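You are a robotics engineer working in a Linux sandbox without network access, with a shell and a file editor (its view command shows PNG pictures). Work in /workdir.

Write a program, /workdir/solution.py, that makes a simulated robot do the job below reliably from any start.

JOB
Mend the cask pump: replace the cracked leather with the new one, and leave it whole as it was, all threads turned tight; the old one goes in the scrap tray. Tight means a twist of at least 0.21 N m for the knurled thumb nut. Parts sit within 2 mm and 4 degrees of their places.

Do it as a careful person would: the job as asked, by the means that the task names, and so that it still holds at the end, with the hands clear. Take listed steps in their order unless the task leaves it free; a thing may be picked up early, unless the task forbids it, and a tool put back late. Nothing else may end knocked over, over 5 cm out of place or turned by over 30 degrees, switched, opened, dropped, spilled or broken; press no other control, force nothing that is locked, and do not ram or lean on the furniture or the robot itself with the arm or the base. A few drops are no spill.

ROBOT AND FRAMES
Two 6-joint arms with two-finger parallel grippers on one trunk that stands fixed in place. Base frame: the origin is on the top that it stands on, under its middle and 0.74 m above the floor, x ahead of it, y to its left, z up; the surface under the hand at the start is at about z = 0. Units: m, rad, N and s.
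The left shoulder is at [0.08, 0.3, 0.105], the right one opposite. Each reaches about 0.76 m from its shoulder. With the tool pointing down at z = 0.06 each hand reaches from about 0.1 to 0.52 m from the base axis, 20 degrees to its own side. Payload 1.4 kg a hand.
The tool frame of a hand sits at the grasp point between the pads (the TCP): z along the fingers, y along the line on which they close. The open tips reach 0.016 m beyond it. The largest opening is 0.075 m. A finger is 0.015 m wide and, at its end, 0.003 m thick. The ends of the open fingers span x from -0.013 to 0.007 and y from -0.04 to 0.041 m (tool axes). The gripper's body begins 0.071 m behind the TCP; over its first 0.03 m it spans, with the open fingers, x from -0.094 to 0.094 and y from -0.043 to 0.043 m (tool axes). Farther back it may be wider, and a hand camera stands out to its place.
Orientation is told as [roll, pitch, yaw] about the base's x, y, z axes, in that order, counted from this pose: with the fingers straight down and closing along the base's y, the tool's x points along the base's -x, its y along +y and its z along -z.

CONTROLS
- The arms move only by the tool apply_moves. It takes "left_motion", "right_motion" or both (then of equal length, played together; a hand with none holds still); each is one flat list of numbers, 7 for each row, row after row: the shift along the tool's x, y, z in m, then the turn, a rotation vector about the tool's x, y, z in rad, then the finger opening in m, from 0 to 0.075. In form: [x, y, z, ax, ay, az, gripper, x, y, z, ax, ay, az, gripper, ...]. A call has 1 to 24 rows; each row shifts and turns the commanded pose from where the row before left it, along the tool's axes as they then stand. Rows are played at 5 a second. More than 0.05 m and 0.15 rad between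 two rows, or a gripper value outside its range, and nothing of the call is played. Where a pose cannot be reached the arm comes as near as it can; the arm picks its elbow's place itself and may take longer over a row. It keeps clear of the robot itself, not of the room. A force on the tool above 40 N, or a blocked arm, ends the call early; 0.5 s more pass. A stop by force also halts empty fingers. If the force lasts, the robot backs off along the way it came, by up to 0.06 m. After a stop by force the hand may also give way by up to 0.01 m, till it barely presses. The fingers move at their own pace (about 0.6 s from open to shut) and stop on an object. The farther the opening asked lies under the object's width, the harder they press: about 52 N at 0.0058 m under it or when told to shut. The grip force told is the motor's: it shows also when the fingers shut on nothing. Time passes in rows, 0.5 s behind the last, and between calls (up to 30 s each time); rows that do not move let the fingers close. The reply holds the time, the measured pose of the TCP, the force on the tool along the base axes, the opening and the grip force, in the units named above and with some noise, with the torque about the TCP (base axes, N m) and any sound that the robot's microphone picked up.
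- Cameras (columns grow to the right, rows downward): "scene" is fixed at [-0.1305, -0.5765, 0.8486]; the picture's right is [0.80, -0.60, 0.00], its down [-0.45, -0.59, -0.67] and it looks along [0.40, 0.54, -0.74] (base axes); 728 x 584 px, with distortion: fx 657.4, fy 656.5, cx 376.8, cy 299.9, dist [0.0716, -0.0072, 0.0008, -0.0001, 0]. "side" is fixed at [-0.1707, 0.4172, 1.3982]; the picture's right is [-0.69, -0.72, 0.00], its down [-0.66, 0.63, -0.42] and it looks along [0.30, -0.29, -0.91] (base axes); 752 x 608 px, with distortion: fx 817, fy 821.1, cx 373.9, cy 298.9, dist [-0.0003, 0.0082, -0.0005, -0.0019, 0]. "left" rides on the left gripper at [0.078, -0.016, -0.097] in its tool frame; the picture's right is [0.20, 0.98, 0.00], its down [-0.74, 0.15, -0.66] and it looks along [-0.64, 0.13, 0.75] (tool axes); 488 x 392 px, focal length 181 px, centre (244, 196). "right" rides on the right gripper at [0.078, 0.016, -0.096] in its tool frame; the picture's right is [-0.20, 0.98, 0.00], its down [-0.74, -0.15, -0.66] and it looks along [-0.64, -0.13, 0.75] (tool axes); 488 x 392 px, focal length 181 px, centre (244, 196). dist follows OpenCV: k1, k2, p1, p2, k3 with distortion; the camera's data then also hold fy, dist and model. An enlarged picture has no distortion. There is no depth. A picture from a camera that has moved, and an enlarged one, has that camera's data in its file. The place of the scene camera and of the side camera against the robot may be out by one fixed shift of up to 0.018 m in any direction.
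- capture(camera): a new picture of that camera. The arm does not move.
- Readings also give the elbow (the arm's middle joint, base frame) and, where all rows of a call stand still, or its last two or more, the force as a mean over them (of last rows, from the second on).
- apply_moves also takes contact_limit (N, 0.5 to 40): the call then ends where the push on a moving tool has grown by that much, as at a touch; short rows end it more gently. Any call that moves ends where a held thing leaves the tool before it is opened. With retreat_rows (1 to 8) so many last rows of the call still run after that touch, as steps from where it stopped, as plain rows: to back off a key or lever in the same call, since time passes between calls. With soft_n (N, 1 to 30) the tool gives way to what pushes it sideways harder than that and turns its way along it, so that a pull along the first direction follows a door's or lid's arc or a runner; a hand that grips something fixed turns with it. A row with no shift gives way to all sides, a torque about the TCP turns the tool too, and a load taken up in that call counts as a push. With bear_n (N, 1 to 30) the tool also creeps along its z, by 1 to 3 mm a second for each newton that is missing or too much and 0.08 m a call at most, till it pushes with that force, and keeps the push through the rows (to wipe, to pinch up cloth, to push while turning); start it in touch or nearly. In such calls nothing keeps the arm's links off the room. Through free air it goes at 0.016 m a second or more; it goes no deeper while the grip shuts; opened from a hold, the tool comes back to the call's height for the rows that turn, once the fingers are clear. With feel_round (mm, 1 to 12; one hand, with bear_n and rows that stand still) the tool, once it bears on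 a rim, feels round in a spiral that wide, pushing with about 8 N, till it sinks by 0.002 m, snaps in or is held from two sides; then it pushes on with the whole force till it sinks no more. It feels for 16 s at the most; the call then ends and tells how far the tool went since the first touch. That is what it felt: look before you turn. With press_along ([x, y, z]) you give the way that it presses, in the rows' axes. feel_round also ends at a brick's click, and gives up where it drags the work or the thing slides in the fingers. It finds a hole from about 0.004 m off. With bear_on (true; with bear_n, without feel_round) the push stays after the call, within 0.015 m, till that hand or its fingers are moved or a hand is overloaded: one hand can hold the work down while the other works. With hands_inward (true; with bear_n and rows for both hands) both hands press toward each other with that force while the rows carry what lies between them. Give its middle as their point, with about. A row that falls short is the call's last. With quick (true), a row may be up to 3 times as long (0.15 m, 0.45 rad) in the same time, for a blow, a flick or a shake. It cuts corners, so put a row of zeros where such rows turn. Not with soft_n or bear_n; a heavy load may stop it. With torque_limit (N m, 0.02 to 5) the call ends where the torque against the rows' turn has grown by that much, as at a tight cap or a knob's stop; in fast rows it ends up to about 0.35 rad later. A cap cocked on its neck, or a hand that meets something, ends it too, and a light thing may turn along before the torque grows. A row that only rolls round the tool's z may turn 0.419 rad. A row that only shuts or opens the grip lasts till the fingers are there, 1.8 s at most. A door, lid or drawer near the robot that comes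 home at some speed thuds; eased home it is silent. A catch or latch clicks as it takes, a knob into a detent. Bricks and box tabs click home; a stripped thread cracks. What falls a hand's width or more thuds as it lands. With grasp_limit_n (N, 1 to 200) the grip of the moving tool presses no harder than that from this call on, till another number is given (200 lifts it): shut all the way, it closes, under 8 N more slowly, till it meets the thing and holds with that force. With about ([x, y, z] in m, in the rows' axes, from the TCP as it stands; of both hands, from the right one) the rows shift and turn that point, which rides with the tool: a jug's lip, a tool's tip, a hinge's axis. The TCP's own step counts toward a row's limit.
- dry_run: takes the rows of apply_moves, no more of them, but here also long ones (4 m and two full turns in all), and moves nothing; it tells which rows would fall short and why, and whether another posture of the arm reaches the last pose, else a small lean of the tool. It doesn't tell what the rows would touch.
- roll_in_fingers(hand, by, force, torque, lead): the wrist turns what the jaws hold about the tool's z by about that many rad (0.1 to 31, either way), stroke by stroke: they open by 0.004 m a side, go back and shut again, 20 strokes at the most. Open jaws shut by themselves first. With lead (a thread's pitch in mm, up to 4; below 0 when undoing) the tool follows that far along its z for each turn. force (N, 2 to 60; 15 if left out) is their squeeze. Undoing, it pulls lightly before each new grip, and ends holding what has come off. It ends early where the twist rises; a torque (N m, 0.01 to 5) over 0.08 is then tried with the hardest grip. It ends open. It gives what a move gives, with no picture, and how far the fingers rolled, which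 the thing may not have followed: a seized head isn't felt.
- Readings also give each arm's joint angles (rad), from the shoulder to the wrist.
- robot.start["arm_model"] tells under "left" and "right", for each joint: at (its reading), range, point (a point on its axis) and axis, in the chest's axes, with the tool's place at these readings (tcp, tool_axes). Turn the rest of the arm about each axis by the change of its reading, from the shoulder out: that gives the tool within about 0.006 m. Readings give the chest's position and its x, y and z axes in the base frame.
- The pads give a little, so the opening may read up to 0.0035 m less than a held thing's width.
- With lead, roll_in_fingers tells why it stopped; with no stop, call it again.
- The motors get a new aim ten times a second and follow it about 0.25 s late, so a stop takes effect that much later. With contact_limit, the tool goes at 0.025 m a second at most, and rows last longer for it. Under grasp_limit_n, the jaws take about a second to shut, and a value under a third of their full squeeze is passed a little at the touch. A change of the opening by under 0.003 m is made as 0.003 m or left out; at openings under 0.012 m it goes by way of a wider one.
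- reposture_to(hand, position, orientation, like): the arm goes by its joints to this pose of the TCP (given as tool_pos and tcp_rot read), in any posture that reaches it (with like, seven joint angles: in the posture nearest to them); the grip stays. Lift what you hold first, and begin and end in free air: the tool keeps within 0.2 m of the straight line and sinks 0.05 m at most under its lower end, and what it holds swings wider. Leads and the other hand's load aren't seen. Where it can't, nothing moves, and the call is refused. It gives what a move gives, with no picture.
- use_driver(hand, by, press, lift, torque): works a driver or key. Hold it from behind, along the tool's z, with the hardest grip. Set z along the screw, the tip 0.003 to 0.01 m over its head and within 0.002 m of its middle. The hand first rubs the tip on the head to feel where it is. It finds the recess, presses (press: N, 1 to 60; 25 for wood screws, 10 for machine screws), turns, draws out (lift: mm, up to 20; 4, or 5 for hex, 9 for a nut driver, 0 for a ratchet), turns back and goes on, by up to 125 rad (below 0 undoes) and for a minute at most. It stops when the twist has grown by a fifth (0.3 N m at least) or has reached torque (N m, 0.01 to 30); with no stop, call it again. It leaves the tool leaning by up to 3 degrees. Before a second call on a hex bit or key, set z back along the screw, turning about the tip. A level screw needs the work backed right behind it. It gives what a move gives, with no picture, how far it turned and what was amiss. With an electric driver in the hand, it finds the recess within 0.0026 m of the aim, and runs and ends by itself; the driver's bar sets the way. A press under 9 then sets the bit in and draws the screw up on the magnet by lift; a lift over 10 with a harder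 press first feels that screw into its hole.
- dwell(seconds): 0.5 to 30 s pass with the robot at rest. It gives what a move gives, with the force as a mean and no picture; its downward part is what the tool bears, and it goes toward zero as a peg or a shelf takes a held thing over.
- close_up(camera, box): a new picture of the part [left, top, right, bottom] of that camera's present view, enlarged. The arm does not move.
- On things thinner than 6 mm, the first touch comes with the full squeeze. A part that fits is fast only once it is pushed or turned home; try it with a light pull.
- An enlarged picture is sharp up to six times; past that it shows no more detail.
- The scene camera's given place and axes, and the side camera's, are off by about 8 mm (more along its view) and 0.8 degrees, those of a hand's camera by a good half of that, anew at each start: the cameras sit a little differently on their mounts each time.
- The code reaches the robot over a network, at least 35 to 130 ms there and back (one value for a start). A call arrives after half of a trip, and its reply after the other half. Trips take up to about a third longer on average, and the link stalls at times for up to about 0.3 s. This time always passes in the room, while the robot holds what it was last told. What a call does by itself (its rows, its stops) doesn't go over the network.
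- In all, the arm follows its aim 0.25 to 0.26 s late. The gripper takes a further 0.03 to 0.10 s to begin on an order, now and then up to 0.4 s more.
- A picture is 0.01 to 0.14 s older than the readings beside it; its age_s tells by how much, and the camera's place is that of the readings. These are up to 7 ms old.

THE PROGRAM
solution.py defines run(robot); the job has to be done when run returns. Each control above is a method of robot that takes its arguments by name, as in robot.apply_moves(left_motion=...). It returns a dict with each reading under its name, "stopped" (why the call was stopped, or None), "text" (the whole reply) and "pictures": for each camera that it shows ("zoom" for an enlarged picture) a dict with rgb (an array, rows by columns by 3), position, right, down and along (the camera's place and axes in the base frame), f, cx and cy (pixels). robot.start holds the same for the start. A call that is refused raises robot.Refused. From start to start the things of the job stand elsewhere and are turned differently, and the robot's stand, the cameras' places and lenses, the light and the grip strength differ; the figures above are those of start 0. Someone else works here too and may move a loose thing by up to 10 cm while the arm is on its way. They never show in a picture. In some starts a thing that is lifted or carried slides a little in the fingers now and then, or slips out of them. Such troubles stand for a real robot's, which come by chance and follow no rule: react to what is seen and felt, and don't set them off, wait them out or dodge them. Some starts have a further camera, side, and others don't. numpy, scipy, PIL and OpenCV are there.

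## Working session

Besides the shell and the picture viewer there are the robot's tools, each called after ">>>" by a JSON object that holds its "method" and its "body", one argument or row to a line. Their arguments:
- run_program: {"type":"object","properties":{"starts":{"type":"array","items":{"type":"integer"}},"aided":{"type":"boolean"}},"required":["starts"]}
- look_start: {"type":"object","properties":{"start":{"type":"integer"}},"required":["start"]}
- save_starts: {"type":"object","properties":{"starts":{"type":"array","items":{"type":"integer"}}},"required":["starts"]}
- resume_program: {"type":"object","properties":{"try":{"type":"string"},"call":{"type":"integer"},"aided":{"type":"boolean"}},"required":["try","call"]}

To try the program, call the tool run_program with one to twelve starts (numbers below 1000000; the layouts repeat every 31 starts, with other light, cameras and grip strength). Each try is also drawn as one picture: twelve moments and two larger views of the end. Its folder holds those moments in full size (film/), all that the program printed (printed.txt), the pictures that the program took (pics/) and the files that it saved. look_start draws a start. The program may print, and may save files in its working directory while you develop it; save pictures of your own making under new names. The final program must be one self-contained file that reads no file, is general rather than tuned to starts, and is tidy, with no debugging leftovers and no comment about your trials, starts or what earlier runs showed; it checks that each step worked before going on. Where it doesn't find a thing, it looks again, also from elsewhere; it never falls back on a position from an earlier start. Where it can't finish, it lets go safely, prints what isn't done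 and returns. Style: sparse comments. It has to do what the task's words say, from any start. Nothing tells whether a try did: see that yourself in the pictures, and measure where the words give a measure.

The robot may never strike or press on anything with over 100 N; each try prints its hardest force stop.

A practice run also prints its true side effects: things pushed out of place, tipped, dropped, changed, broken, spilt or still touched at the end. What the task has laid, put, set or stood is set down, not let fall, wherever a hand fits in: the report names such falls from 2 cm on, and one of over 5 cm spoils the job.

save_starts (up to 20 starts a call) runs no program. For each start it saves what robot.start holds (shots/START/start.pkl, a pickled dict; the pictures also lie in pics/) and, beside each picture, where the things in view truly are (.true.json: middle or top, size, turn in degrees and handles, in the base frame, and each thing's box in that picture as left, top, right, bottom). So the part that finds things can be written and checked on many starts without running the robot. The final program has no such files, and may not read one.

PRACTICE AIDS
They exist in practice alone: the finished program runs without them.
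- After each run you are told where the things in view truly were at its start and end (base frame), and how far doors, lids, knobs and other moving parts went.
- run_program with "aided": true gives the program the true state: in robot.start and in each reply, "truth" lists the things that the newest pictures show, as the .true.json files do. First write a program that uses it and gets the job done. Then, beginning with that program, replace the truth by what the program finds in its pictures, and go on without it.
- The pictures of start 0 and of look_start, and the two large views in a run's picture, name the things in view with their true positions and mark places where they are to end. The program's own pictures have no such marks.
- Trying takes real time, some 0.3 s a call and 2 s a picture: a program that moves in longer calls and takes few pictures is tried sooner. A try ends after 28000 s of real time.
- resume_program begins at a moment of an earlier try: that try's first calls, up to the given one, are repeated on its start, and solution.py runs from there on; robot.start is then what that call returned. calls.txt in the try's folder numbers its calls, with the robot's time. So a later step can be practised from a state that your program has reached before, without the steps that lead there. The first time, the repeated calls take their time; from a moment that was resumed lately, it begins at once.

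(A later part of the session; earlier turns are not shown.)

```bash
cd /workdir && cat src/i_job.py
```

```text
# ---------------------------------------------------------------- the nuts

PITCH, THREAD = 1.25 * MM, 7.5 * MM
LEAD = PITCH / (2 * np.pi)
TIGHT = 0.42


class Thread:
    """A nut and its stud. The nut is turned in strokes, with the hand leaning away from the barrel."""

    def __init__(self, job, nut, stud):
        self.job, self.nut, self.stud = job, nut, stud
        self.turned, self.heights, self.idle = 0.0, [0.0], []
        self.arm = self.tilt = self.low = self.high = None

    def plan(self):
        """Chooses the arm, its tilt and the azimuths between which it swings."""
        nut, step, options = self.nut, 5 * DEG, []
        azimuths = heading(-self.stud[:3, 3]) + np.arange(-20, 21) * step
        for arm, tilt in product(self.job.arms, np.array([45, 41, 37]) * DEG):
            eases = [self.job.ease_at(arm, nut, nut.grasp(azimuth, tilt), self.stud) for azimuth in azimuths]
            options += [((last - first) * np.cbrt(min(eases[first:last + 1])), arm, tilt, azimuths[first], azimuths[last])
                        for last in range(len(azimuths)) for first in range(last - 3)]
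        worth, self.arm, self.tilt, self.low, self.high = max(options, key=SCORE)
        if worth <= 0:
            raise Trouble("no hand can turn a nut")
        nut.errand = any_way_round(self.stud), [self.arm], [self.tilt]
        log("strokes", self.arm.name, round(self.tilt / DEG), round(self.low / DEG), round(self.high / DEG), round(worth, 1))

    def on_stud(self):
        T = self.nut.pose()
        return NUT_Z - 0.01 < T[2, 3] < STUD_TOP - 0.002 and norm(gap(self.stud, T)[:2]) < 0.005 and lean(T) < 8 * DEG

    def height(self):
        """How far the nut is above its seat, by the newest pictures and the turns since."""
        return float(np.median(self.heights[-7:])) + LEAD * self.turned

    def axis(self):
        return raised(self.stud, min(self.height(), THREAD))

    def sight(self):
        nut = self.nut
        nut.T = raised(self.stud, nut.T[2, 3] - NUT_Z)
        if self.job.look(self.arm, {nut: spread(0.0003, 0.0003, 0.001, [0.01] * 3)}, nut.surround(0.035)):
            self.heights.append(nut.T[2, 3] - NUT_Z - LEAD * self.turned)
            return True
        return False

    def grip(self, azimuth):
        """Takes the nut anew, from wherever the hand is."""
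        job, arm, nut = self.job, self.arm, self.nut
        grasp, nut.width = nut.grasp(azimuth, self.tilt), nut.holds[0][0]
        if nut.hand:
            job.let_go(arm, nut.opening())
            nut.T = self.axis()
            swing = np.linspace(azimuth + wrap(heading(arm.tool()[:3, 2]) - azimuth), azimuth, 13)
            arm.follow([arm.solve(raised(nut.T, 0.003) @ nut.grasp(a, self.tilt)) for a in swing])
        else:
            job.rest(arm.partner)
            arm.grip, nut.T = nut.opening(), self.axis()
            job.travel(arm, nut.T @ grasp @ nut.approach)
            job.look(arm)
            arm.move(nut.T @ grasp @ nut.approach, rest=0)
            arm.move(nut.T @ grasp @ shift(z=-0.005), 0.006)
        if not (self.sight() or self.sight()):
            raise Lost(nut, "isn't seen on its stud")
        nut.T = self.axis()
        job.grip(arm, nut, nut.T @ grasp)

    def turn(self, angle, rise=0.0, **options):
        """Turns the held nut; gives the clockwise twist that it then takes."""
        arm, nut, start = self.arm, self.nut, self.nut.pose()
        start[:3, 3] = self.axis()[:3, 3]
        parts = np.linspace(0, 1, int(abs(angle) / (7 * DEG)) + 4)[1:]
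        done = arm.follow([arm.solve(moved(start, np.r_[UP * rise * t, UP * angle * t]) @ inv(nut.T)) for t in parts], 0, **options)
        self.turned += gap(start, nut.pose())[5]
        twist = (arm.torque + np.cross(arm.tool()[:3, 3] - start[:3, 3], arm.force))[2] if done else np.inf
        log("turn", round(angle / DEG), round(self.turned / DEG), "twist", round(twist, 2), gap(self.stud, nut.pose())[:3] * 1000, arm.force, "h", round(self.height() * 1000, 2), round((self.heights[-1] + LEAD * self.turned) * 1000, 2))
        return twist

    def comes_off(self):
        """Pulls lightly at the nut and looks whether it has come up."""
        arm, nut, start = self.arm, self.nut, self.arm.tool()
        arm.move(raised(start, self.axis()[2, 3] + 0.018 - nut.pose()[2, 3]), 0.003)
        self.job.look(arm, {nut: nut.play(0.001)}, nut.surround(0.035) - UP * 0.01)
        rise = gap(self.axis(), nut.pose())[2]
        log("pull", round(rise * 1000, 1), arm.force)
        if rise < 0.0045:
            arm.move(start, 0.005, rest=0)
        return rise >= 0.0045

    def strokes(self):
        return range(int(2 * THREAD / LEAD / (self.high - self.low)))

    def unscrew(self):
        self.heights = [self.nut.pose()[2, 3] - NUT_Z - LEAD * self.turned]
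        for _ in self.strokes():
            self.grip(self.low)
            self.turn(self.high - self.low, 0.002)
            if self.height() > THREAD - 0.6 * MM and self.comes_off():
                self.job.lift(self.nut)
                return
        raise Trouble("a nut doesn't come off")

    def set_on(self):
        job, arm, nut = self.job, self.arm, self.nut
        job.fetch(nut)
        top = raised(self.stud, STUD_TOP - NUT_Z) @ spin(self.high - heading(inv(nut.T)[:3, 2]))
        job.hover(nut, top)
        for _ in range(6):
            arm.move(raised(top, 0.004) @ inv(nut.T), 0.003)
            job.look(arm, {nut: nut.play(0.001)}, nut.surround(0.025) - UP * 0.015)
            arm.settle(raised(top, 0.002) @ inv(nut.T), 0.0005, point=nut.T)
            if job.lower(nut, raised(top, NUT_Z + THREAD - STUD_TOP), 0.0025):
                self.turned, self.heights = 0.0, [THREAD]
                return
        raise Trouble("a nut doesn't go over its stud")

    def run_down(self):
        """Sets the nut on and turns it until it nearly touches the flange."""
        self.plan()
        if self.on_stud():
            self.heights = [self.nut.T[2, 3] - NUT_Z - LEAD * self.turned]
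            self.grip(self.high)
        else:
            self.set_on()
        binds = 0
        for _ in self.strokes():
            twist = self.turn(self.low - self.high, -0.001, push=2.0 * (self.height() > THREAD - 1.5 * PITCH), torque_limit=0.5)
            self.idle.append(twist)
            binds = binds + 1 if twist > TIGHT else 0
            if self.height() < (1.5 if binds else 0.6) * MM:
                self.leave()
                return
            if binds > 1:
                self.unscrew()
                raise Trouble("a nut binds on its thread")
            self.grip(self.high)
        raise Trouble("a nut doesn't run down its stud")

    def tighten(self):
        """Gives the nut a quarter turn or so in small steps; tells whether it got tight."""
        goal, enough = self.turned - 70 * DEG, TIGHT + np.clip(np.median(self.idle), 0, 0.15)
        for _ in range(4):
            self.grip(self.high)
            for _ in range(30):
                twist = self.turn(-7 * DEG)
                if twist > enough:
                    self.leave()
                    return twist < np.inf
                if wrap(heading(self.arm.tool()[:3, 2]) - self.low) < 4 * DEG:
                    break
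            if self.turned < goal:
                break
        self.leave()
        return False

    def leave(self):
        self.job.let_go(self.arm, self.nut.opening())
        self.nut.T = self.axis()
        self.job.withdraw(self.arm, self.nut)


# ---------------------------------------------------------------- the job

TRIES = 12


class Job(Handler):
    def __init__(self, robot):
        super().__init__(robot)
        self.robot = robot
        self.threads = [Thread(self, nut, stud) for nut, stud in zip(self.nuts, STUDS)]
        self.barrel.errand = self.barrel.homes[:1], self.arms, self.barrel.tilts
        self.old.errand = [], self.arms, self.old.tilts
        self.new.errand = any_way_round(self.new.homes[0]), self.arms, self.new.tilts

    def set_aside(self, thing):
        for _ in range(5):
            if thing.parked and thing.upright():
                return
            self.shunt(thing)
        raise Trouble(f"the {thing.name} doesn't come to stand on the table")

    def take_off_nuts(self):
        for thread in self.threads:
            if thread.on_stud():
                thread.plan()
                thread.unscrew()
                self.park(thread.nut)
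            with suppress(OutOfReach):  # there is more room once the barrel is off
                self.set_aside(thread.nut)

    def take_off_barrel(self):
        for thing in (*filter(Thing.over_pump, self.nuts), self.barrel):
            self.set_aside(thing)
        self.old.T = self.old.homes[0]
        for nut in self.nuts:
            self.set_aside(nut)

    def in_tray(self):
        return (np.abs(apply(inv(self.tray.T) @ self.old.T, self.old.points)) < (0.056, 0.071, 0.034)).all()

    def scrap_old_leather(self):
        old, tray = self.old, self.tray
        if not self.in_tray():
            old.errand = any_way_round(raised(tray.T, TRAY_FLOOR)), self.arms, old.tilts
            self.fetch(old)
            self.hover(old, self.turned_for(old, raised(tray.T, 0.04)))
            if not self.look(old.hand, {tray: tray.resting(0.008, 0.05)}):
                self.find(tray)
            self.put(old, self.turned_for(old, raised(tray.T, TRAY_FLOOR)))
        if not self.in_tray():
            raise Trouble("the cracked leather isn't in the tray")

    def seat_new_leather(self):
        new, seat = self.new, self.new.homes[0]
        if not new.sits(seat):
            self.fetch(new)
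            self.put(new, self.turned_for(new, seat))
        if not new.sits(seat):
            raise Trouble("the new leather doesn't lie flat in its seat")

    def refit_barrel(self):
        barrel, place = self.barrel, self.barrel.homes[0]
        if barrel.sits(place):
            return
        self.set_aside(barrel)
        self.find(self.new)
        self.seat_new_leather()
        self.stand_back()
        self.fetch(barrel)
        arm = barrel.hand
        self.hover(barrel, place)
        watcher = self.face(UP * STUD_TOP, 0.26, [arm.partner])
        above = raised(place, STUD_TOP - FLANGE_Z + 0.004)

        def watch():
            if watcher:
                self.look(watcher, {barrel: spread([0.0015] * 3, [0.025] * 3)}, box(UP * 0.09, 0.05, 0.08, 0.08))

        for _ in range(5):
            for _ in range(5):
                watch()
                miss = gap(above, barrel.pose())
                log("above", miss * 1000, arm.force)
                if norm(miss * [1, 1, 0.3, 0.03, 0.03, STUD_Y]) < 0.0009:
                    break
                if norm(miss[:3]) > 0.003:
                    with arm.learning():
                        arm.move(above @ inv(barrel.T), 0.002)
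                arm.settle(above @ inv(barrel.T), 0.0006, point=barrel.T)
            if self.lower(barrel, raised(above, -0.009), 0.003) and self.lower(barrel, place, 0.003):
                self.leave(barrel, place)
                watch()
                break
            with arm.learning():
                arm.move(raised(above, 0.008) @ inv(barrel.T), 0.003)
        if not barrel.sits(place):
            raise Trouble("the barrel doesn't go down over the studs")

    def put_on_nuts(self):
        for thread in self.threads:
            if not (thread.on_stud() and thread.idle and thread.height() < 1.5 * MM):
                thread.run_down()

    def tighten_nuts(self):
        """In turn, because one nut alone would tip the barrel."""
        running = 0
        for thread in self.threads * 10:
            running = running + 1 if thread.tighten() else 0
            if running == 4:
                return
        raise Trouble("the nuts don't get tight")

    def free_hands(self, lost=None):
        for arm in self.arms:
            thing = arm.held
            if thing and thing is not lost and not any(t.nut is thing and t.on_stud() for t in self.threads):
                self.park(thing)
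            elif thing or (lost and lost.T is not None and norm(gap(arm.tool(), lost.pose())[:3]) < lost.size):
                self.let_go(arm, (thing or lost).opening())
                self.withdraw(arm, thing or lost)

    def persist(self, step):
        """Does a step; after a mishap it frees the hands, finds what was lost and tries again."""
        mishap = None
        for self.mishaps in range(TRIES):
            try:
                if mishap:
                    lost = mishap.thing if isinstance(mishap, Lost) else None
                    self.free_hands(lost)
                    if lost and lost.T is not None:
                        self.find(lost)
                return step()
            except Trouble as trouble:
                print(f"Held up: {trouble}.")
                log_trouble(trouble)
                mishap = trouble
        raise mishap

    def give_up(self):
        """Sets down what the hands hold and draws them back."""
        for _ in range(3):
            with suppress(Trouble):
                self.free_hands()
                self.stand_back()
                return

    def steps(self):
        return [self.survey, self.take_off_nuts, self.take_off_barrel, self.scrap_old_leather, self.seat_new_leather,
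                self.refit_barrel, self.put_on_nuts, self.tighten_nuts, self.stand_back]


def run(robot):
    job = Job(robot)
    steps = job.steps()
    try:
        job.look_round()
        while steps:
            job.persist(steps[0])
            steps.pop(0)
        print("The pump is mended, both nuts are tight and the cracked leather is in the scrap tray.")
    except Exception as trouble:
        print(f"Stopped: {trouble}. Not done: {', '.join(step.__name__.replace('_', ' ') for step in steps)}.")
        job.give_up()
```

```bash
cd /workdir && cat src/h_hand.py
```

```text
# ---------------------------------------------------------------- taking and placing

ANY_TILT = np.array([15, 0, 30, 40, 45, -15, -30, -35, -42]) * DEG


def any_way_round(T):
    return [T @ spin(angle) for angle in AROUND]


class Handler(Finder):
    def grip(self, arm, thing, T, squeeze=None):
        arm.move(T)
        arm.settle(T, tries=4)
        least = (0.8 if thing.upright() else 0.45) * thing.width - 0.002
        arm.set_grip(least - 0.005, grasp_limit_n=squeeze or thing.squeeze)
        if not least < arm.width < thing.width + 0.004:
            log("width", arm.width)
            raise Lost(thing, "isn't between the fingers")
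        thing.give(arm)

    def let_go(self, arm, opening):
        arm.bear(0.0)
        if arm.held:
            arm.held.give(None)
        arm.set_grip(opening, grasp_limit_n=200)
        if arm.rows_played > 150:
            arm.take_command()

    def withdraw(self, arm, thing):
        arm.move(raised(arm.tool(), 0.003), rest=0)
        arm.move(arm.tool() @ thing.approach, 0.008)

    def check_place(self, arm, thing, sigma, margin):
        """Looks at a thing that should stand within about sigma of where it is thought to be."""
        loose, tip = (0.0015, 0.04) if thing.over_pump() else (0.0003, 0.005)
        doubt = thing.resting(sigma, 0.03 if thing.upright() else 0.15, loose, tip)
        if not any(self.look(arm, {thing: doubt}, thing.surround(margin * scale)) for scale in (1, 0.7)):
            raise Lost(thing, "isn't where it should be")

    def pick(self, arm, thing, grasp, squeeze=None):
        self.rest(arm.partner)
        thing.width = thing.span(grasp, thing.T)
        arm.grip, tool = thing.opening(), thing.T @ grasp
        azimuth = heading(np.cross(tool[:3, 1], UP))
        tilt = -np.arctan2(tool[2, 0], -tool[2, 2])

        def check(sigma, margin):
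            self.check_place(arm, thing, sigma, margin)
            turn = 0 if abs(thing.T[2, 2]) > 0.9 else gap(tool, thing.T @ grasp)[5]
            fresh = thing.grasp(azimuth + turn, tilt, thing.T)
            if fresh is None or self.room(arm, arm.solve(thing.T @ fresh), ignore=thing) < -0.004:
                raise Lost(thing, "has moved")
            return thing.T @ fresh

        lookout = raised(tool @ thing.approach, 0.4 * thing.size)
        self.travel(arm, lookout if self.ease(arm, [lookout]) > 0 else tool @ thing.approach)
        self.travel(arm, check(0.008, 0.05) @ thing.approach)
        arm.move(check(0.003, 0.035) @ shift(z=-0.005), 0.006)
        self.grip(arm, thing, check(0.0015, 0.03), squeeze)

    def lift(self, thing):
        arm = thing.hand
        goal = raised(arm.tool(), thing.clearance)
        arm.bear(thing.weight)
        arm.move(goal, 0.003)
        self.check_hold(thing)
        if gap(arm.tool(), goal)[2] > 0.4 * thing.clearance and arm.settle(goal, 0.003) > 0.4 * thing.clearance:
            arm.move(raised(goal, -thing.clearance), 0.003)
            raise Lost(thing, "sticks")

    def check_hold(self, thing):
        if thing.hand.width < thing.hand.grip + 0.002:
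            thing.hand.lose()

    def ease_at(self, arm, thing, grasp, place):
        T = place @ grasp
        return self.ease(arm, [T, raised(T, thing.clearance), T @ thing.approach], thing.span(grasp, place) + SPARE, thing)

    def best_place(self, arm, thing, grasp, places):
        best = (-1.0, None)
        for place in places:
            best = max(best, (self.ease_at(arm, thing, grasp, place), place), key=SCORE)
            if best[0] > 0.95:
                break
        return best

    def takes(self, thing, T, arms, tilts):
        """The arms and grasps with which a thing can be taken from T, the easiest first."""
        azimuths = AROUND + (heading(T[:3, 2]) if abs(T[2, 2]) < 0.99 else 0)
        grasps = [thing.grasp(azimuth, tilt, T) for tilt in tilts for azimuth in azimuths]
        options = []
        for grasp, arm in product([grasp for grasp in grasps if grasp is not None], arms):
            comfort = 1 - 0.1 * norm((arm.solve(T @ grasp) - REST)[4:])
            options.append((self.ease_at(arm, thing, grasp, T) * comfort * self.whim(), arm, grasp))
        return sorted((option for option in options if option[0] > 0), key=SCORE, reverse=True)

    def carry(self, thing, T, places, arms, tilts):
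        """The easiest way to bring an upright thing from T to one of the places: its ease, arm and grasp."""
        best = (0.0, None, None)
        for ease, arm, grasp in self.takes(thing, T, arms, tilts)[:16]:
            if ease > 1.05 * best[0]:
                best = max(best, (ease * self.best_place(arm, thing, grasp, places)[0], arm, grasp), key=SCORE)
        return best

    def take(self, thing, places, arms, tilts):
        ease, arm, grasp = self.carry(thing, thing.T, places, arms, tilts) if thing.upright() else (0, None, None)
        if arm:
            log("take", thing.name, arm.name, round(ease, 2), round(heading(grasp[:3, 2]) / DEG), round(180 - lean(grasp) / DEG))
            self.pick(arm, thing, grasp)
            self.lift(thing)
        return ease > 0

    def shunt(self, thing):
        """Takes a thing however it lies and sets it down in a better way."""
        if not thing.upright():
            return self.swing_up(thing) if thing.weight else self.turn_up(thing)
        places = self.free_places(thing)
        if not any(self.take(thing, places, self.arms, tilts) for tilts in (thing.tilts, ANY_TILT)):
            raise OutOfReach(thing, "lies where no hand can take it")
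        return self.park(thing)

    def fetch(self, thing):
        """Takes a thing up for its errand."""
        for _ in range(6):
            if self.take(thing, *thing.errand):
                return
            self.shunt(thing)
        raise Trouble(f"no hand can bring the {thing.name} to its place")

    def turning_places(self, arm, thing):
        """Free places on the table along whose x axis the hand can lean far both ways, with their ease."""
        options = []
        for point, across in product(self.free_points(thing, 0), (-80, -70, 70, 80)):
            if norm(point - arm.foot()) < 0.36:
                place = shift(*point) @ spin(heading(point - arm.foot()) + across * DEG)
                poses = [place @ aimed(UP * height, 0, tilt * DEG) for tilt in (45, -35) for height in (0.025, 0.05)]
                options.append((self.ease(arm, poses + [T @ thing.approach for T in poses[::2]], OPEN, thing, 0.02), place))
        options.sort(key=lambda option: 0.5 * norm(option[1][:3, 3] - thing.middle()) - option[0])
        return [option for option in options[:3] if option[0] > 0]

    def turn_up(self, thing):
        """Sets a fallen thing down so that it leans less, or at least so that the next grip can bring that about."""
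        sites = [option for arm in self.arms for option in self.turning_places(arm, thing)]
        best = (-np.inf, None, None, None)
        takes = [(1.0, thing.hand, inv(thing.T))] if thing.hand else self.takes(thing, thing.T, self.arms, ANY_TILT)
        for (ease, arm, grasp), tilt in product(takes, range(-55, 60, 5)):
            turned = thing.touching(aimed(np.zeros(3), 0, tilt * DEG) @ inv(grasp))
            rest, askew = lean(thing.settled(turned)), abs(grasp[2, 1])
            fall = abs(lean(turned) - rest)
            worth = -rest - fall - 0.5 * askew * (1 - askew)
            if fall > (3 if askew > 0.2 else 17 if rest > DEG else 90) * DEG:
                continue
            for (room, site), half in product(sites, (0, np.pi)):
                if worth + 0.4 * min(ease, room) > best[0]:
                    place = site @ spin(half - heading(turned[:3, 2] + [0.01, 0, 0])) @ turned
                    least = min(ease, room, self.ease_at(arm, thing, grasp, place))
                    if least > 0:
                        best = max(best, (worth + 0.4 * least, arm, grasp, place), key=SCORE)
        _, arm, grasp, place = best
        if arm is None:
            raise OutOfReach(thing, "lies where no hand can take it")
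        log("turn up", thing.name, arm.name, round(lean(thing.T) / DEG), round(lean(place) / DEG), round(180 - lean(thing.T @ grasp) / DEG), round(grasp[2, 1], 1), place[:3, 3] * 1000)
        if not thing.hand:
            self.pick(arm, thing, grasp)
            self.lift(thing)
        self.put(thing, thing.touching(place @ grasp @ thing.T))

    def swing_up(self, thing):
        """Lifts a heavy fallen thing by its head in so light a grip that it comes to hang upright."""
        rise = 1.25 * thing.holds[1][1]
        options = [(min(ease, self.ease_at(arm, thing, grasp, raised(thing.T, rise))), arm, grasp)
                   for ease, arm, grasp in self.takes(thing, thing.T, self.arms, ANY_TILT)]
        ease, arm, grasp = max(options, key=SCORE, default=(0, None, None))
        if ease <= 0:
            raise OutOfReach(thing, "lies where no hand can take it")
        log("swing up", arm.name, round(ease, 2), round(180 - lean(thing.T @ grasp) / DEG))
        self.pick(arm, thing, grasp, 2 * thing.weight)
        goal = raised(arm.tool(), rise)
        arm.bear(thing.weight / 2)
        arm.move(goal, 0.004)
        arm.bear(thing.weight)
        self.check_hold(thing)
        arm.set_grip(arm.grip, grasp_limit_n=thing.squeeze)
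        up, axis, pads = arm.tool()[2], thing.T[:3, 2], thing.T @ shift(z=thing.holds[1][1])
        hanging = [moved(pads, np.r_[0, 0, 0, 0, heading(axis[::2]) - heading(up[::2]) + angle, 0]) @ inv(pads) @ thing.T
                   for angle in (0, 0.25, -0.25, 0.5, -0.5, 0.8, -0.8, 1.1, -1.1)]
        for thing.T in hanging + hanging[:1]:
            if self.look(arm, {thing: thing.play(0.004)}, thing.surround(0.05)):
                break
        self.park(thing)

    def hover(self, thing, place):
        """Brings a held thing over its place and finds how it sits in the fingers."""
        arm = thing.hand
        for _ in range(3):
            self.travel(arm, raised(place, thing.clearance) @ inv(thing.T))
            self.check_hold(thing)
            if not self.look(arm, {thing: thing.play(0.002)}, thing.surround(0.035)):
                self.look(arm, {thing: thing.play(thing.size / 20)}, thing.surround(0.025))
            if norm(gap(raised(place, thing.clearance), thing.pose())[:3]) < 0.005:
                break

    def lower(self, thing, place, slack=0.0012):
        """Lowers a held thing into its place, feeling round where a rim holds it up; tells whether it got there."""
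        arm, T = thing.hand, raised(place, -0.002) @ inv(thing.T)
        arm.move(T, 0.002)
        for radius in (0.0012, 0.0024):
            log("lowered", thing.name, gap(place, thing.pose()) * 1000, arm.force)
            if thing.pose()[2, 3] > place[2, 3] + slack:
                arm.follow([arm.solve(shift(radius * np.cos(a), radius * np.sin(a), -0.002) @ T) for a in AROUND[::2]] + [arm.solve(T)])
        return thing.pose()[2, 3] < place[2, 3] + slack

    def leave(self, thing, place):
        """Lets go of a thing that has been set down, and sees how it stands."""
        arm = thing.hand
        self.let_go(arm, thing.opening())
        thing.T = thing.settled(shift(*gap(place, thing.T)[:2]) @ place, apply(place, thing.points)[:, 2].min())
        self.withdraw(arm, thing)
        self.check_place(arm, thing, 0.0025, 0.03)

    def turned_for(self, thing, place):
        """The place for a held round thing, turned so that the hand gets there most easily."""
        place = self.best_place(thing.hand, thing, inv(thing.T), any_way_round(place))[1]
        if place is None:
            raise Trouble(f"the {thing.name} can't be brought to its place")
        return place

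    def put(self, thing, place):
        arm = thing.hand
        self.hover(thing, place)
        arm.move(raised(place, 0.008) @ inv(thing.T), 0.005)
        self.look(arm, {thing: thing.play(0.001)}, thing.surround(0.03))
        on_pump = place[2, 3] > SEAT_Z - MM
        if on_pump:
            arm.settle(raised(place, 0.006) @ inv(thing.T), 0.0006)
        self.lower(thing, place, 0.0012 if on_pump else 0.01)
        self.leave(thing, place)

    def foot_near(self, point):
        return self.nearest_arms(point)[0].foot()

    def free_points(self, thing, berth):
        """Points of the table that have room for a thing and give the arms' ways a berth, the nearest first."""
        ends = [(arm.foot(), np.zeros(3)) for arm in self.arms]
        ends += [(self.foot_near(t.T[:3, 3]), t.T[:3, 3]) for t in (self.tray, self.new) if t.hand is None]
        ways, here = np.vstack([np.linspace(a, b, 20) for a, b in ends]), thing.pose()[:3, 3]
        points = apply(self.mast.T, list(product(np.arange(0.16, 0.53, 0.025), np.arange(-0.4, 0.41, 0.025), [0])))
        beyond_pump = np.maximum(points @ self.mast.T[:3, 0] + 0.04, 0)
        for point in points[np.argsort(cdist([here], points)[0] + beyond_pump)]:
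            ball = np.r_[point + UP * 0.01, thing.size / 3 + 0.05][None]
            if (norm(point - self.foot_near(point)) > 0.22 and cdist([point], ways).min() >= berth
                    and all(distance(ball, t.solids, t.pose(), 0.1) > 0.03 * (t is self.leaflet) for t in self.known(thing))):
                yield point

    def free_places(self, thing):
        held = heading(inv(thing.T)[:3, 2]) if thing.hand else 0
        return [shift(*point) @ spin(heading(point - self.foot_near(point)) - held + turn * DEG)
                for point in self.free_points(thing, 0.13 * (thing is self.barrel)) for turn in (0, -30, 30)]

    def park(self, thing):
        """Sets a held thing down where it is easy to take for its errand."""
        best = (0.0, None)
        for place in self.free_places(thing):
            ease = self.ease_at(thing.hand, thing, inv(thing.T), place)
            if ease > best[0] + 0.1:
                handy = self.takes(thing, place, *thing.errand[1:])
                best = max(best, (ease * (0.1 + 0.3 * sum(map(SCORE, handy[:3]))), place), key=SCORE)
            if best[0] > 0.85:
                break
        if best[1] is None:
            self.turn_up(thing)
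        else:
            self.put(thing, best[1])
            thing.parked = True
```

```bash
cd /workdir && cat src/f_world.py src/c_shapes.py
```

```text
# ---------------------------------------------------------------- the things and the room between them

AROUND = np.arange(-180, 180, 15) * DEG
STUDS = [shift(0, s * STUD_Y, NUT_Z) for s in SIGNS]
SPARE = 14 * MM
REST = np.array([-0.1, -0.7, 1.8, 1.2, np.pi / 2, 0])


class Thing:
    """`T` is its pose in the pump's frame or, while `hand` holds it, in that tool's.

    marks: colour, height on its axis and radius of the patches by which it is spotted
    rests: its lean, and the side that is down, in each way that it can lie (degrees)
    rights: the lean from which it falls upright (degrees)
    holds: width, height on its axis and depth of the grip: when it stands, and when it has fallen
    homes: its places on the pump
    errand: the places where it has to go, and the arms and tilts that may bring it there
    proof: the share of its outline that a search has to find
    """
    marks, rests, holds, homes = [], [(0, 0)], [], []
    weight, squeeze, rights, yaws, proof, approach = 0.0, 200, 25, 12, 0.6, shift(z=-0.035)

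    def __init__(self, name, solids, **traits):
        self.name, self.solids, self.T, self.hand = name, solids, None, None
        self.missing, self.parked, self.errand = False, False, None
        self.width = self.holds[0][0] if self.holds else 0.0
        self.points = np.vstack([solid.points[::3] for solid in solids])
        self.size = np.ptp(self.points, axis=0).max()
        vars(self).update(traits)

    def pose(self):
        return self.T if self.hand is None else self.hand.tool() @ self.T

    def shape(self):
        return self.solids

    def upright(self):
        return lean(self.pose()) < 25 * DEG

    def over_pump(self):
        return self.pose()[2, 3] > SEAT_Z - 0.01

    def sits(self, place, within=0.0018):
        return self.hand is None and norm(gap(place, self.T)[:3]) < within and lean(self.T) < 20 * within

    def middle(self, T=None):
        return apply(self.pose() if T is None else T, UP * self.marks[0][1] * MM)

    def touching(self, T, floor=0.0):
        return raised(T, floor - apply(T, self.points)[:, 2].min())

    def settled(self, T, floor=0.0):
        """How it comes to rest when it is let go at T."""
        rests = [angle * DEG for angle, _ in self.rests if (angle == 0) == (lean(T) < self.rights * DEG)]
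        turn = min((rest - lean(T) for rest in rests), key=abs, default=0.0)
        axis, middle = np.cross(UP, T[:3, 2]), self.middle(T)
        return self.touching(pose(rot(axis * turn / (norm(axis) + 1e-12)), middle) @ shift(*-middle) @ T, floor)

    def faint(self, T):
        """Steel that stands at right angles to the table mirrors it."""
        return -1 if T[2, 3] > SEAT_Z else LOOKS.index("steel" if abs(T[2, 2]) > 0.7 else "steel face")

    def opening(self):
        return min(self.width + SPARE, OPEN)

    def grasp(self, azimuth, tilt, T=np.eye(4)):
        """The tool's pose in the thing's frame, for the thing at T; None where the hand doesn't fit it."""
        _, height, depth = self.holds[lean(T) > 25 * DEG]
        tool = aimed(apply(T, UP * height) - UP * depth, azimuth, tilt)
        across, axis = tool[:3, 1], T[:3, 2]
        if abs(across @ axis) < 0.2 or lean(T) < 25 * DEG:
            tool = moved(tool, np.r_[0, 0, 0, np.cross(axis, across) * (across @ axis)])
        grasp = inv(T) @ tool @ shift(-0.0057 * np.clip(tilt / (38 * DEG), -1, 1), 0, -0.0125)
        width = self.span(grasp, T) + SPARE
        return grasp if width < OPEN and distance(hand_balls(width), self.solids, inv(grasp), 0.01) > 0 else None

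    def span(self, grasp, T):
        return np.ptp(self.points @ grasp[:3, 1]) if abs(grasp[2, 1]) > 0.2 else self.holds[lean(T) > 25 * DEG][0]

    @staticmethod
    def doubt(frame, *sigmas):
        J = np.array([gap(np.eye(4), frame @ nudge(x) @ inv(frame)) for x in np.eye(6) * 1e-6]).T / 1e-6
        return J @ spread(*sigmas) @ J.T

    def play(self, sigma):
        """The doubt about a held thing: it slides along the pads, and swings and rolls between them."""
        return self.doubt(inv(self.T) @ shift(0.003, 0, 0.009), sigma, 0.0005, sigma,
                          0.006 + 4 * sigma, 40 * sigma, 0.006 + 4 * sigma) + spread([0] * 5, 15 * sigma)

    def resting(self, sigma, turn=0.02, loose=0.0002, tip=0.005, T=None):
        """The doubt about a thing on a level top: along it, about the vertical, in height and in lean."""
        frame = pose((self.pose() if T is None else T)[:3, :3].T, self.middle(np.eye(4)))
        return self.doubt(frame, sigma, sigma, loose, tip, tip, turn)

    def surround(self, margin):
        points = apply(self.pose(), self.points)
        return box((points.min(0) + points.max(0)) / 2, *np.ptp(points, axis=0) / 2 + margin)

    def give(self, hand):
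        self.T = self.pose() if hand is None else inv(hand.tool()) @ self.pose()
        if self.hand:
            self.hand.held = None
        if hand:
            hand.held = self
        self.hand, self.parked = hand, False


class Nut(Thing):
    marks, rests = [("steel", 12, 13)], [(0, 0), (180, 0), (90, 0)]
    holds = [(0.027, 0.011, 0.005), (0.027, 0.011, 0.0055)]
    homes = [raised(stud, z * MM) for stud in STUDS for z in (2, 7)]
    tilts, clearance, proof = np.array([42, 30, 18]) * DEG, 0.014, 0.64


class Leather(Thing):
    rests, holds = [(0, 0), (180, 0)], [(0.021, 0.0135, 0.0025), (0.058, 0.0025, 0.006)]
    homes, squeeze, rights = [shift(z=SEAT_Z)], 20, 78
    tilts, clearance = np.array([30, 20, 40]) * DEG, 0.032

    def shape(self):
        """It is narrower between the jaws."""
        if self.hand is None:
            return self.solids
        across = self.T[1, :3]
        squash = np.eye(3) - np.outer(across, across) * np.clip(0.73 * (1 - (self.hand.width + MM) / self.width), 0, 0.12)
        return [Solid(solid.points @ squash / MM, LOOKS[solid.look]) for solid in self.solids]


class Barrel(Thing):
    marks = [("brass", 60, 30)]
    rests = [(0, 0), (91, 0), *((a, s * b) for a, b in ((63, 161), (106, 128), (115, 90)) for s in SIGNS)]
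    holds = [(0.054, 0.105, 0.01), (0.054, 0.105, 0.011)]
    homes, weight = [shift(z=FLANGE_Z), shift(z=STUD_TOP - 0.004)], 5.8
    tilts, clearance, approach = np.array([55, 45, 65]) * DEG, 0.035, shift(z=-0.052)


def distance(balls, solids, T, enough):
    P = apply(inv(T), balls[:, :3])
    for solid in solids:
        near = np.linalg.norm(P - solid.middle, axis=1) - balls[:, 3] < solid.radius + enough
        if near.any():
            enough = min(enough, ((P[near] @ solid.planes[:, :3].T + solid.planes[:, 3]).max(1) - balls[near, 3]).min())
    return enough


def between(A, B):
    return (cdist(A[:, :3], B[:, :3]) - A[:, 3:] - B[:, 3]).min()


class World:
    def __init__(self, robot):
        self.arms = left, right = [Arm(robot, name) for name in ("left", "right")]
        left.partner, right.partner = right, left
        self.cameras = [Camera(robot, name) for name in ("side", "scene") if name in robot.start["pictures"]]
        self.base, self.mast = Thing("pump's foot", BASE), Thing("mast", MAST, T=np.eye(4))
        self.barrel, self.nuts = Barrel("barrel", BARREL), [Nut("nut", NUT) for _ in STUDS]
        self.old = Leather("cracked leather", LEATHERS["cracked"], marks=[("cracked", 5, 27)])
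        self.new = Leather("new leather", LEATHERS["leather"], marks=[("leather", 5, 27)])
        self.tray = Thing("tray", TRAY, marks=[("tray", 12, 55)])
        self.leaflet = Thing("leaflet", LEAFLET)
        self.mishaps, self.rng = 0, np.random.default_rng(0)
        self.things = [self.base, self.barrel, *self.nuts, self.old, self.new, self.tray, self.leaflet, self.mast]

    def known(self, *but):
        return [thing for thing in self.things if thing.T is not None and not thing.missing and thing not in but]

    def whim(self):
        """A factor that mixes up the choices once the same step has gone wrong more than once."""
        return 1 - self.rng.uniform() * np.clip(0.15 * (self.mishaps - 1), 0, 0.9)

    def room(self, arm, joints, width=None, ignore=None, enough=0.04, partner=None):
        """The least distance from an arm, and from what it holds, to everything else."""
        hand, links = arm.balls(joints, width)
        if arm.held and arm.held is not ignore:
            points = apply(arm.tool(joints=joints) @ arm.held.T, arm.held.points)
            hand = np.vstack([hand, np.c_[points, np.zeros(len(points))]])
        balls = np.vstack([hand, links[5:]])
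        own = between(hand, links[:5]) - 0.003
        other = between(balls, np.vstack(arm.partner.balls(partner))) - 0.02
        table = (hand[:, 2] - hand[:, 3] + 0.004 * (hand[:, 3] < 0.003)).min()  # the fingertips may touch it
        least = min(enough, table, 4 * own, other)
        for thing in self.known(ignore, arm.held):
            extra = 0.02 if thing in (self.leaflet, self.mast) else 0.0
            least = distance(balls, thing.solids, thing.pose(), least + extra) - extra
        return least

    def ease(self, arm, poses, width=None, ignore=None, enough=0.005, partner=REST):
        """From 0 to 1, how freely an arm takes all these poses with the other at rest; below 0 it can't."""
        joints = [arm.solve(T) for T in poses]
        reach = min((joint_room(q - arm.error[6:12]) - 0.06) / 0.4 for q in joints)
        if reach <= 0:
            return -1.0
        room = min(self.room(arm, q, width, ignore, enough, partner) for q in joints) / enough
        return min(reach, 1.0) * room if room > 0 else -1.0

    def route(self, arm, goal):
        start = arm.joints()
        ends = [(q, self.room(arm, q) - 0.003) for q in (start, goal)]
        rng = self.rng

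        def leg(a, b):
            path = np.linspace(a, b, int(norm((b - a) * LEVERS) / 0.012) + 2)[1:]
            for q in path[rng.permutation(len(path))]:
                need = min(wish, *(room + wish * 6 * norm((q - end) * LEVERS) for end, room in ends))
                if self.room(arm, q) < need:
                    return None
            return list(path)

        for wish in (0.025, 0.012, 0.004):
            path = leg(start, goal)
            if path:
                return path
            reached = ([(start, [])], [(goal, [])])
            for k in range(240):
                wide = 0.1 + k / 300
                via = start + (goal - start) * rng.uniform() + wide * (rng.normal(size=6) * 0.6 + [0, -0.7, 0, 0, 0, 0])
                if joint_room(via) < 0.1:
                    continue
                for side in (0, 1):
                    path = leg(reached[side][0][0], via)
                    if path:
                        reached[side].append((via, path))
                        far, rest = min(reached[1 - side], key=lambda r: norm((r[0] - via) * LEVERS))
                        link = leg(via, far)
                        if link:
                            whole = [reached[side][0][0], *path, *link, *rest[::-1], reached[1 - side][0][0]]
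                            return whole[::-1] if side else whole
        raise Trouble(f"there is no free way for the {arm.name} arm")

    def travel(self, arm, T):
        path = self.route(arm, arm.solve(T))
        if not arm.follow(path[:2] + path[2:-2:2] + path[-2:]):
            raise Trouble(f"the {arm.name} arm was stopped on its way")

    def rest(self, arm):
        if norm(arm.joints() - REST) > 0.15:
            self.travel(arm, arm.tool(joints=REST))

    def stand_back(self):
        for arm in self.arms:
            self.rest(arm)

    def sights(self, arm, point, reach, room, tilts=(40, 25, 55, 10)):
        """Poses from which the hand's camera looks past the fingers at a point, the best first."""
        options = []
        for (right, down), scale in product(((0, -0.4), (0, -0.7), (0.5, -0.5), (-0.5, -0.5)), (1, 0.82)):
            sight = shift(*-apply(arm.mount, np.array([right, down, 1]) * reach * scale / norm([right, down, 1])))
            for T in (aimed(point, azimuth, tilt * DEG) @ sight for tilt in tilts for azimuth in AROUND):
                ease = self.ease(arm, [T], enough=room, partner=None if arm.partner.held else REST)
                if ease > 0.3:
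                    options.append((ease * scale * self.whim() / norm([right, down, 1]), T))
            if len(options) > 8:
                break
        return [T for _, T in sorted(options, key=SCORE, reverse=True)]

    def look(self, arm, doubts=None, focus=None):
        """Corrects the arm's error and the poses of the doubted things by a picture; tells whether they were seen."""
        doubts = doubts or {}
        picture = arm.picture(focus)
        kept = 0.9 * np.exp(-norm((arm.q - arm.seen_at) * LEVERS) / 0.03)
        fade = np.r_[np.ones(12), [kept] * 6]
        arm.error, arm.doubt, arm.seen_at = arm.error * fade, arm.doubt * np.outer(fade, fade), arm.q
        arm.doubt[12:, 12:] += LOCAL_DOUBT * (1 - kept ** 2)
        things = [self.base, *doubts, *self.known(self.base, *doubts)]
        parts = [(thing.shape(), thing.T if thing is arm.held else thing.pose()) for thing in things]
        hand, partner = arm.hand(inv(arm.mount)), arm.partner.parts()

        def build(x):
            view = inv(arm.tool(arm.error + x[:18]) @ arm.mount)
            return [(solids, (inv(arm.mount) if thing is arm.held else view) @ (T @ nudge(x[12 + 6 * k:]) if thing in doubts else T))
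                    for k, (thing, (solids, T)) in enumerate(zip(things, parts))] + [(s, view @ T) for s, T in partner] + hand

        prior = block_diag(arm.doubt, *doubts.values())
        fit = Fit(picture, build, prior, 1 + len(doubts))
        if fit.worst() < 0.7:
            fit = max(fit, Fit(picture, build, prior, 1 + len(doubts), rough=False), key=lambda fit: fit.hits.sum())
        if fit.worst() < 0.7:
            prior += 10 * block_diag(np.zeros((12, 12)), 2 * LOCAL_DOUBT, *doubts.values())
            wider = Fit(picture, build, prior, 1 + len(doubts))
            if wider.worst() > max(fit.worst() + 0.1, 0.68) and wider.hits.sum() > fit.hits.sum():
                fit = wider
        shares = [fit.quality(k + 1, faint=thing.faint(thing.pose())) for k, thing in enumerate(doubts)]
        seen = min(shares) > 0.55 if doubts else fit.quality() > 0.5
        log_look(arm, fit, doubts, seen)
        if seen:
            arm.error, arm.doubt = arm.error + fit.x[:18], fit.cov[:18, :18]
            for k, thing in enumerate(doubts):
                thing.T = thing.T @ nudge(fit.x[18 + 6 * k:])
        return seen

# ---------------------------------------------------------------- shapes, in mm

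def lathe(rings, x=0, y=0, n=32):
    a = np.arange(n) * 2 * np.pi / n
    return np.vstack([np.c_[x + r * np.cos(a), y + r * np.sin(a), np.full(n, z)] for r, z in rings])


def lying(rings, z):
    return lathe(rings, n=16)[:, ::-1] + [0, 0, z]


SIGNS = (1, -1)
CORNERS = list(product(SIGNS, SIGNS))
BOARD_TOP, STUD_Y, STUD_TOP, SEAT_Z, FLANGE_Z, NUT_Z = 24 * MM, 64 * MM, 94 * MM, 70 * MM, 75 * MM, 80 * MM

BOARD_EDGE = [(0.3, 0), (1.5, 0.4), (2.6, 1.5), (3, 3), (3, 21), (2.6, 22.5), (1.5, 23.6), (0.3, 24)]
BASE = [
    Solid(np.vstack([lathe(BOARD_EDGE, 57 * i, 97 * j, 12) for i, j in CORNERS]), "board"),
    *(Solid(lathe([(4.9, 24), (3.9, 26.3)], 45 * i, 85 * j, 16), "steel") for i, j in CORNERS),
    Solid(lathe([(41.9, 24), (41.9, 29)], n=48), "green"),
    Solid(lathe([(39, 29), (22, 39)]), "green", False),
    Solid(lathe([(22, 30), (22, 61)]), "green", False),
    Solid(np.vstack([lathe([(14, 61), (14, 70)], 0, 64 * j, 16) for j in SIGNS]
                    + [list(product((-35.6, 35.6), (-7.5, 7.5), (61, 70)))]), "green"),
    Solid(lathe([(34, 70), (34, 73.5)]), "green", False),
    Solid(lying([(8, 20), (8, 60)], 45), "brass", False),
    *(Solid(lathe([(3.9, 70), (3.9, 93), (3, 94)], 0, 64 * j, 16), "steel") for j in SIGNS),
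]
BARREL = [
    Solid(lathe([(34, 0), (34, 5)], n=48), "brass"),
    *(Solid(lathe([(13, 0), (13, 5)], 0, 64 * j), "brass") for j in SIGNS),
    *(Solid([(i * x, j * y, z) for i in SIGNS for x, y in ((27.4, 15), (11.3, 56)) for z in (0, 5)], "brass")
      for j in SIGNS),
    Solid(lathe([(23.9, 5), (23.9, 100)]), "brass"),
    Solid(lathe([(27, 100), (27, 110), (12, 115)]), "brass"),
    Solid(lathe([(3.5, 115), (3.5, 140)], n=12), "steel", False),
    Solid(lying([(7.6, -30.6), (9, -10), (9, 10), (7.6, 30.6)], 143.1), "handle"),
    Solid(lying([(6.9, -20), (6.9, -46)], 84), "brass"),
    Solid(np.vstack([lying([(6.9, -46), (6, -56)], 84), lathe([(6.9, 72)], -62.5, 0, 12)]), "brass", False),
    Solid(lathe([(6.9, 62), (6.9, 72)], -62.5, 0, 16), "brass"),
]
NUT = [
    Solid(lathe([(13.9, 5), (13.9, 17)]), "steel"),
    Solid(lathe([(9, 0), (9, 5)]), "steel"),
    *(Solid(lathe([(r, z), (r, z + way)]), "steel face") for r, z, way in ((13.9, 17, 0.02), (13.9, 5, -0.02), (9, 0, -0.02))),
    *(Solid(lathe([(4.2, z - 0.05), (4.2, z + 0.05)], n=16), "hole") for z in (0, 17)),
]
LEATHERS = {look: [Solid(lathe([(29, 0), (29, 5)], n=48), look),
                   Solid(lathe([(10.5, 5), (10.5, 17.8), (7.3, 18.9), (2.6, 19.5)]), "brass")]
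            for look in ("leather", "cracked")}
TRAY_SKIN = np.vstack([lathe([(8, 0), (11, 3), (11.7, 22)], 43 * i, 58 * j) for i, j in CORNERS])
TRAY = [Solid(TRAY_SKIN[part], "tray") for part in (TRAY_SKIN[:, 0] > 49, TRAY_SKIN[:, 0] < -49, TRAY_SKIN[:, 1] > 64,
                                                    TRAY_SKIN[:, 1] < -64, TRAY_SKIN[:, 2] < 4)]
TRAY_FLOOR = 4 * MM
LEAFLET = [Solid([(x, 210 * j, z) for j in SIGNS for x, z in ((-96, 0), (-94, 0), (55, 265), (57, 265))], "paper", False),
           Solid(list(product((-90, 96), (-210, 210), (0, 2))), "paper", False),
           Solid([(x, 130 * j, z) for j in SIGNS for x, z in ((-90, 0), (96, 0), (30, 215))], "paper", False)]
# The figures printed on the leaflet, by their corners in cm from its top left.
FIGURES = [[(2, 8), (6, 4), (13, 8), (10, 12)], [(15, 14), (15, 9), (22, 6), (26, 14)], [(32, 13), (35, 6), (37, 13)],
           [(4, 25), (8, 19), (11, 26)], [(17, 24), (21, 16), (25, 26)], [(29, 18), (40, 18), (40, 25), (29, 25)]]
MAST = [Solid(lathe([(58, 0), (58, 45), (40, 90)], n=12), "hand", False),
        Solid(np.vstack([lathe([(28, 60)], n=8), lathe([(28, 700)], -260, 0, 8)]), "hand", False)]

# A finger from its tip up: z, x of its back edge, y of its inner and of its outer face.
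FINGER = [(13.7, -5.5, -0.4, 2.85), (11.6, -7.4, -0.3, 3.2), (-13, -31, 1.0, 7.64), (-49.5, -61.6, 2.9, 23),
          (-62, -94, 3.6, 24)]
FINGER_FRONT = 5.7
FINGERS = {s: [Solid([(x, s * y, z) for z, back, inner, outer in FINGER[a:b]
                      for x in (FINGER_FRONT, back) for y in (inner, outer)], "hand", a < 3)
               for a, b in ((0, 3), (2, 4), (3, 5))] for s in SIGNS}
PALM = [Solid(list(product((-94, 6), (-44, 44), (-58, -90))), "hand", False),
        Solid(lathe([(30, -90), (30, -190)], -44, 0, 12), "hand", False)]
FOOT = [Solid(lathe([(45, 0), (62, 70), (62, 135)], n=12), "hand", False),
        Solid(list(product((-38, 38), (-102, 102), (0, 6))), "hand", False)]
LINK = [Solid(lathe([(40, -30), (48, 290)], n=8), "hand", False)]


def beads(*points, step=7):
    """Balls (x, y, z, radius) in m along a line through points given in mm."""
    return np.vstack([np.linspace(a, b, int(norm(np.subtract(a, b)[:3]) / step) + 2)
                      for a, b in zip(points, points[1:])]) * MM


FINGER_BALLS = np.vstack([beads(*[(x if x else back + 1, (inner, outer)[k], z - 1, 2 + (13.7 - z) / 25)
                                  for z, back, inner, outer in FINGER])
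                          for x in (FINGER_FRONT - 1, None) for k in (0, 1)])
PALM_BALLS = np.vstack([beads(*[(x, y, -78, 16) for x, y in ((-8, 32), (-82, 32), (-82, -32), (-8, -32), (-8, 32))], step=12),
                        beads((-44, 0, -105, 38), (-44, 0, -180, 38), (-105, 0, -166, 42), step=25)])


def hand_balls(width):
    return np.vstack([PALM_BALLS, *((FINGER_BALLS + [0, width / 2, 0, 0]) * [1, s, 1, 1] for s in SIGNS)])
```

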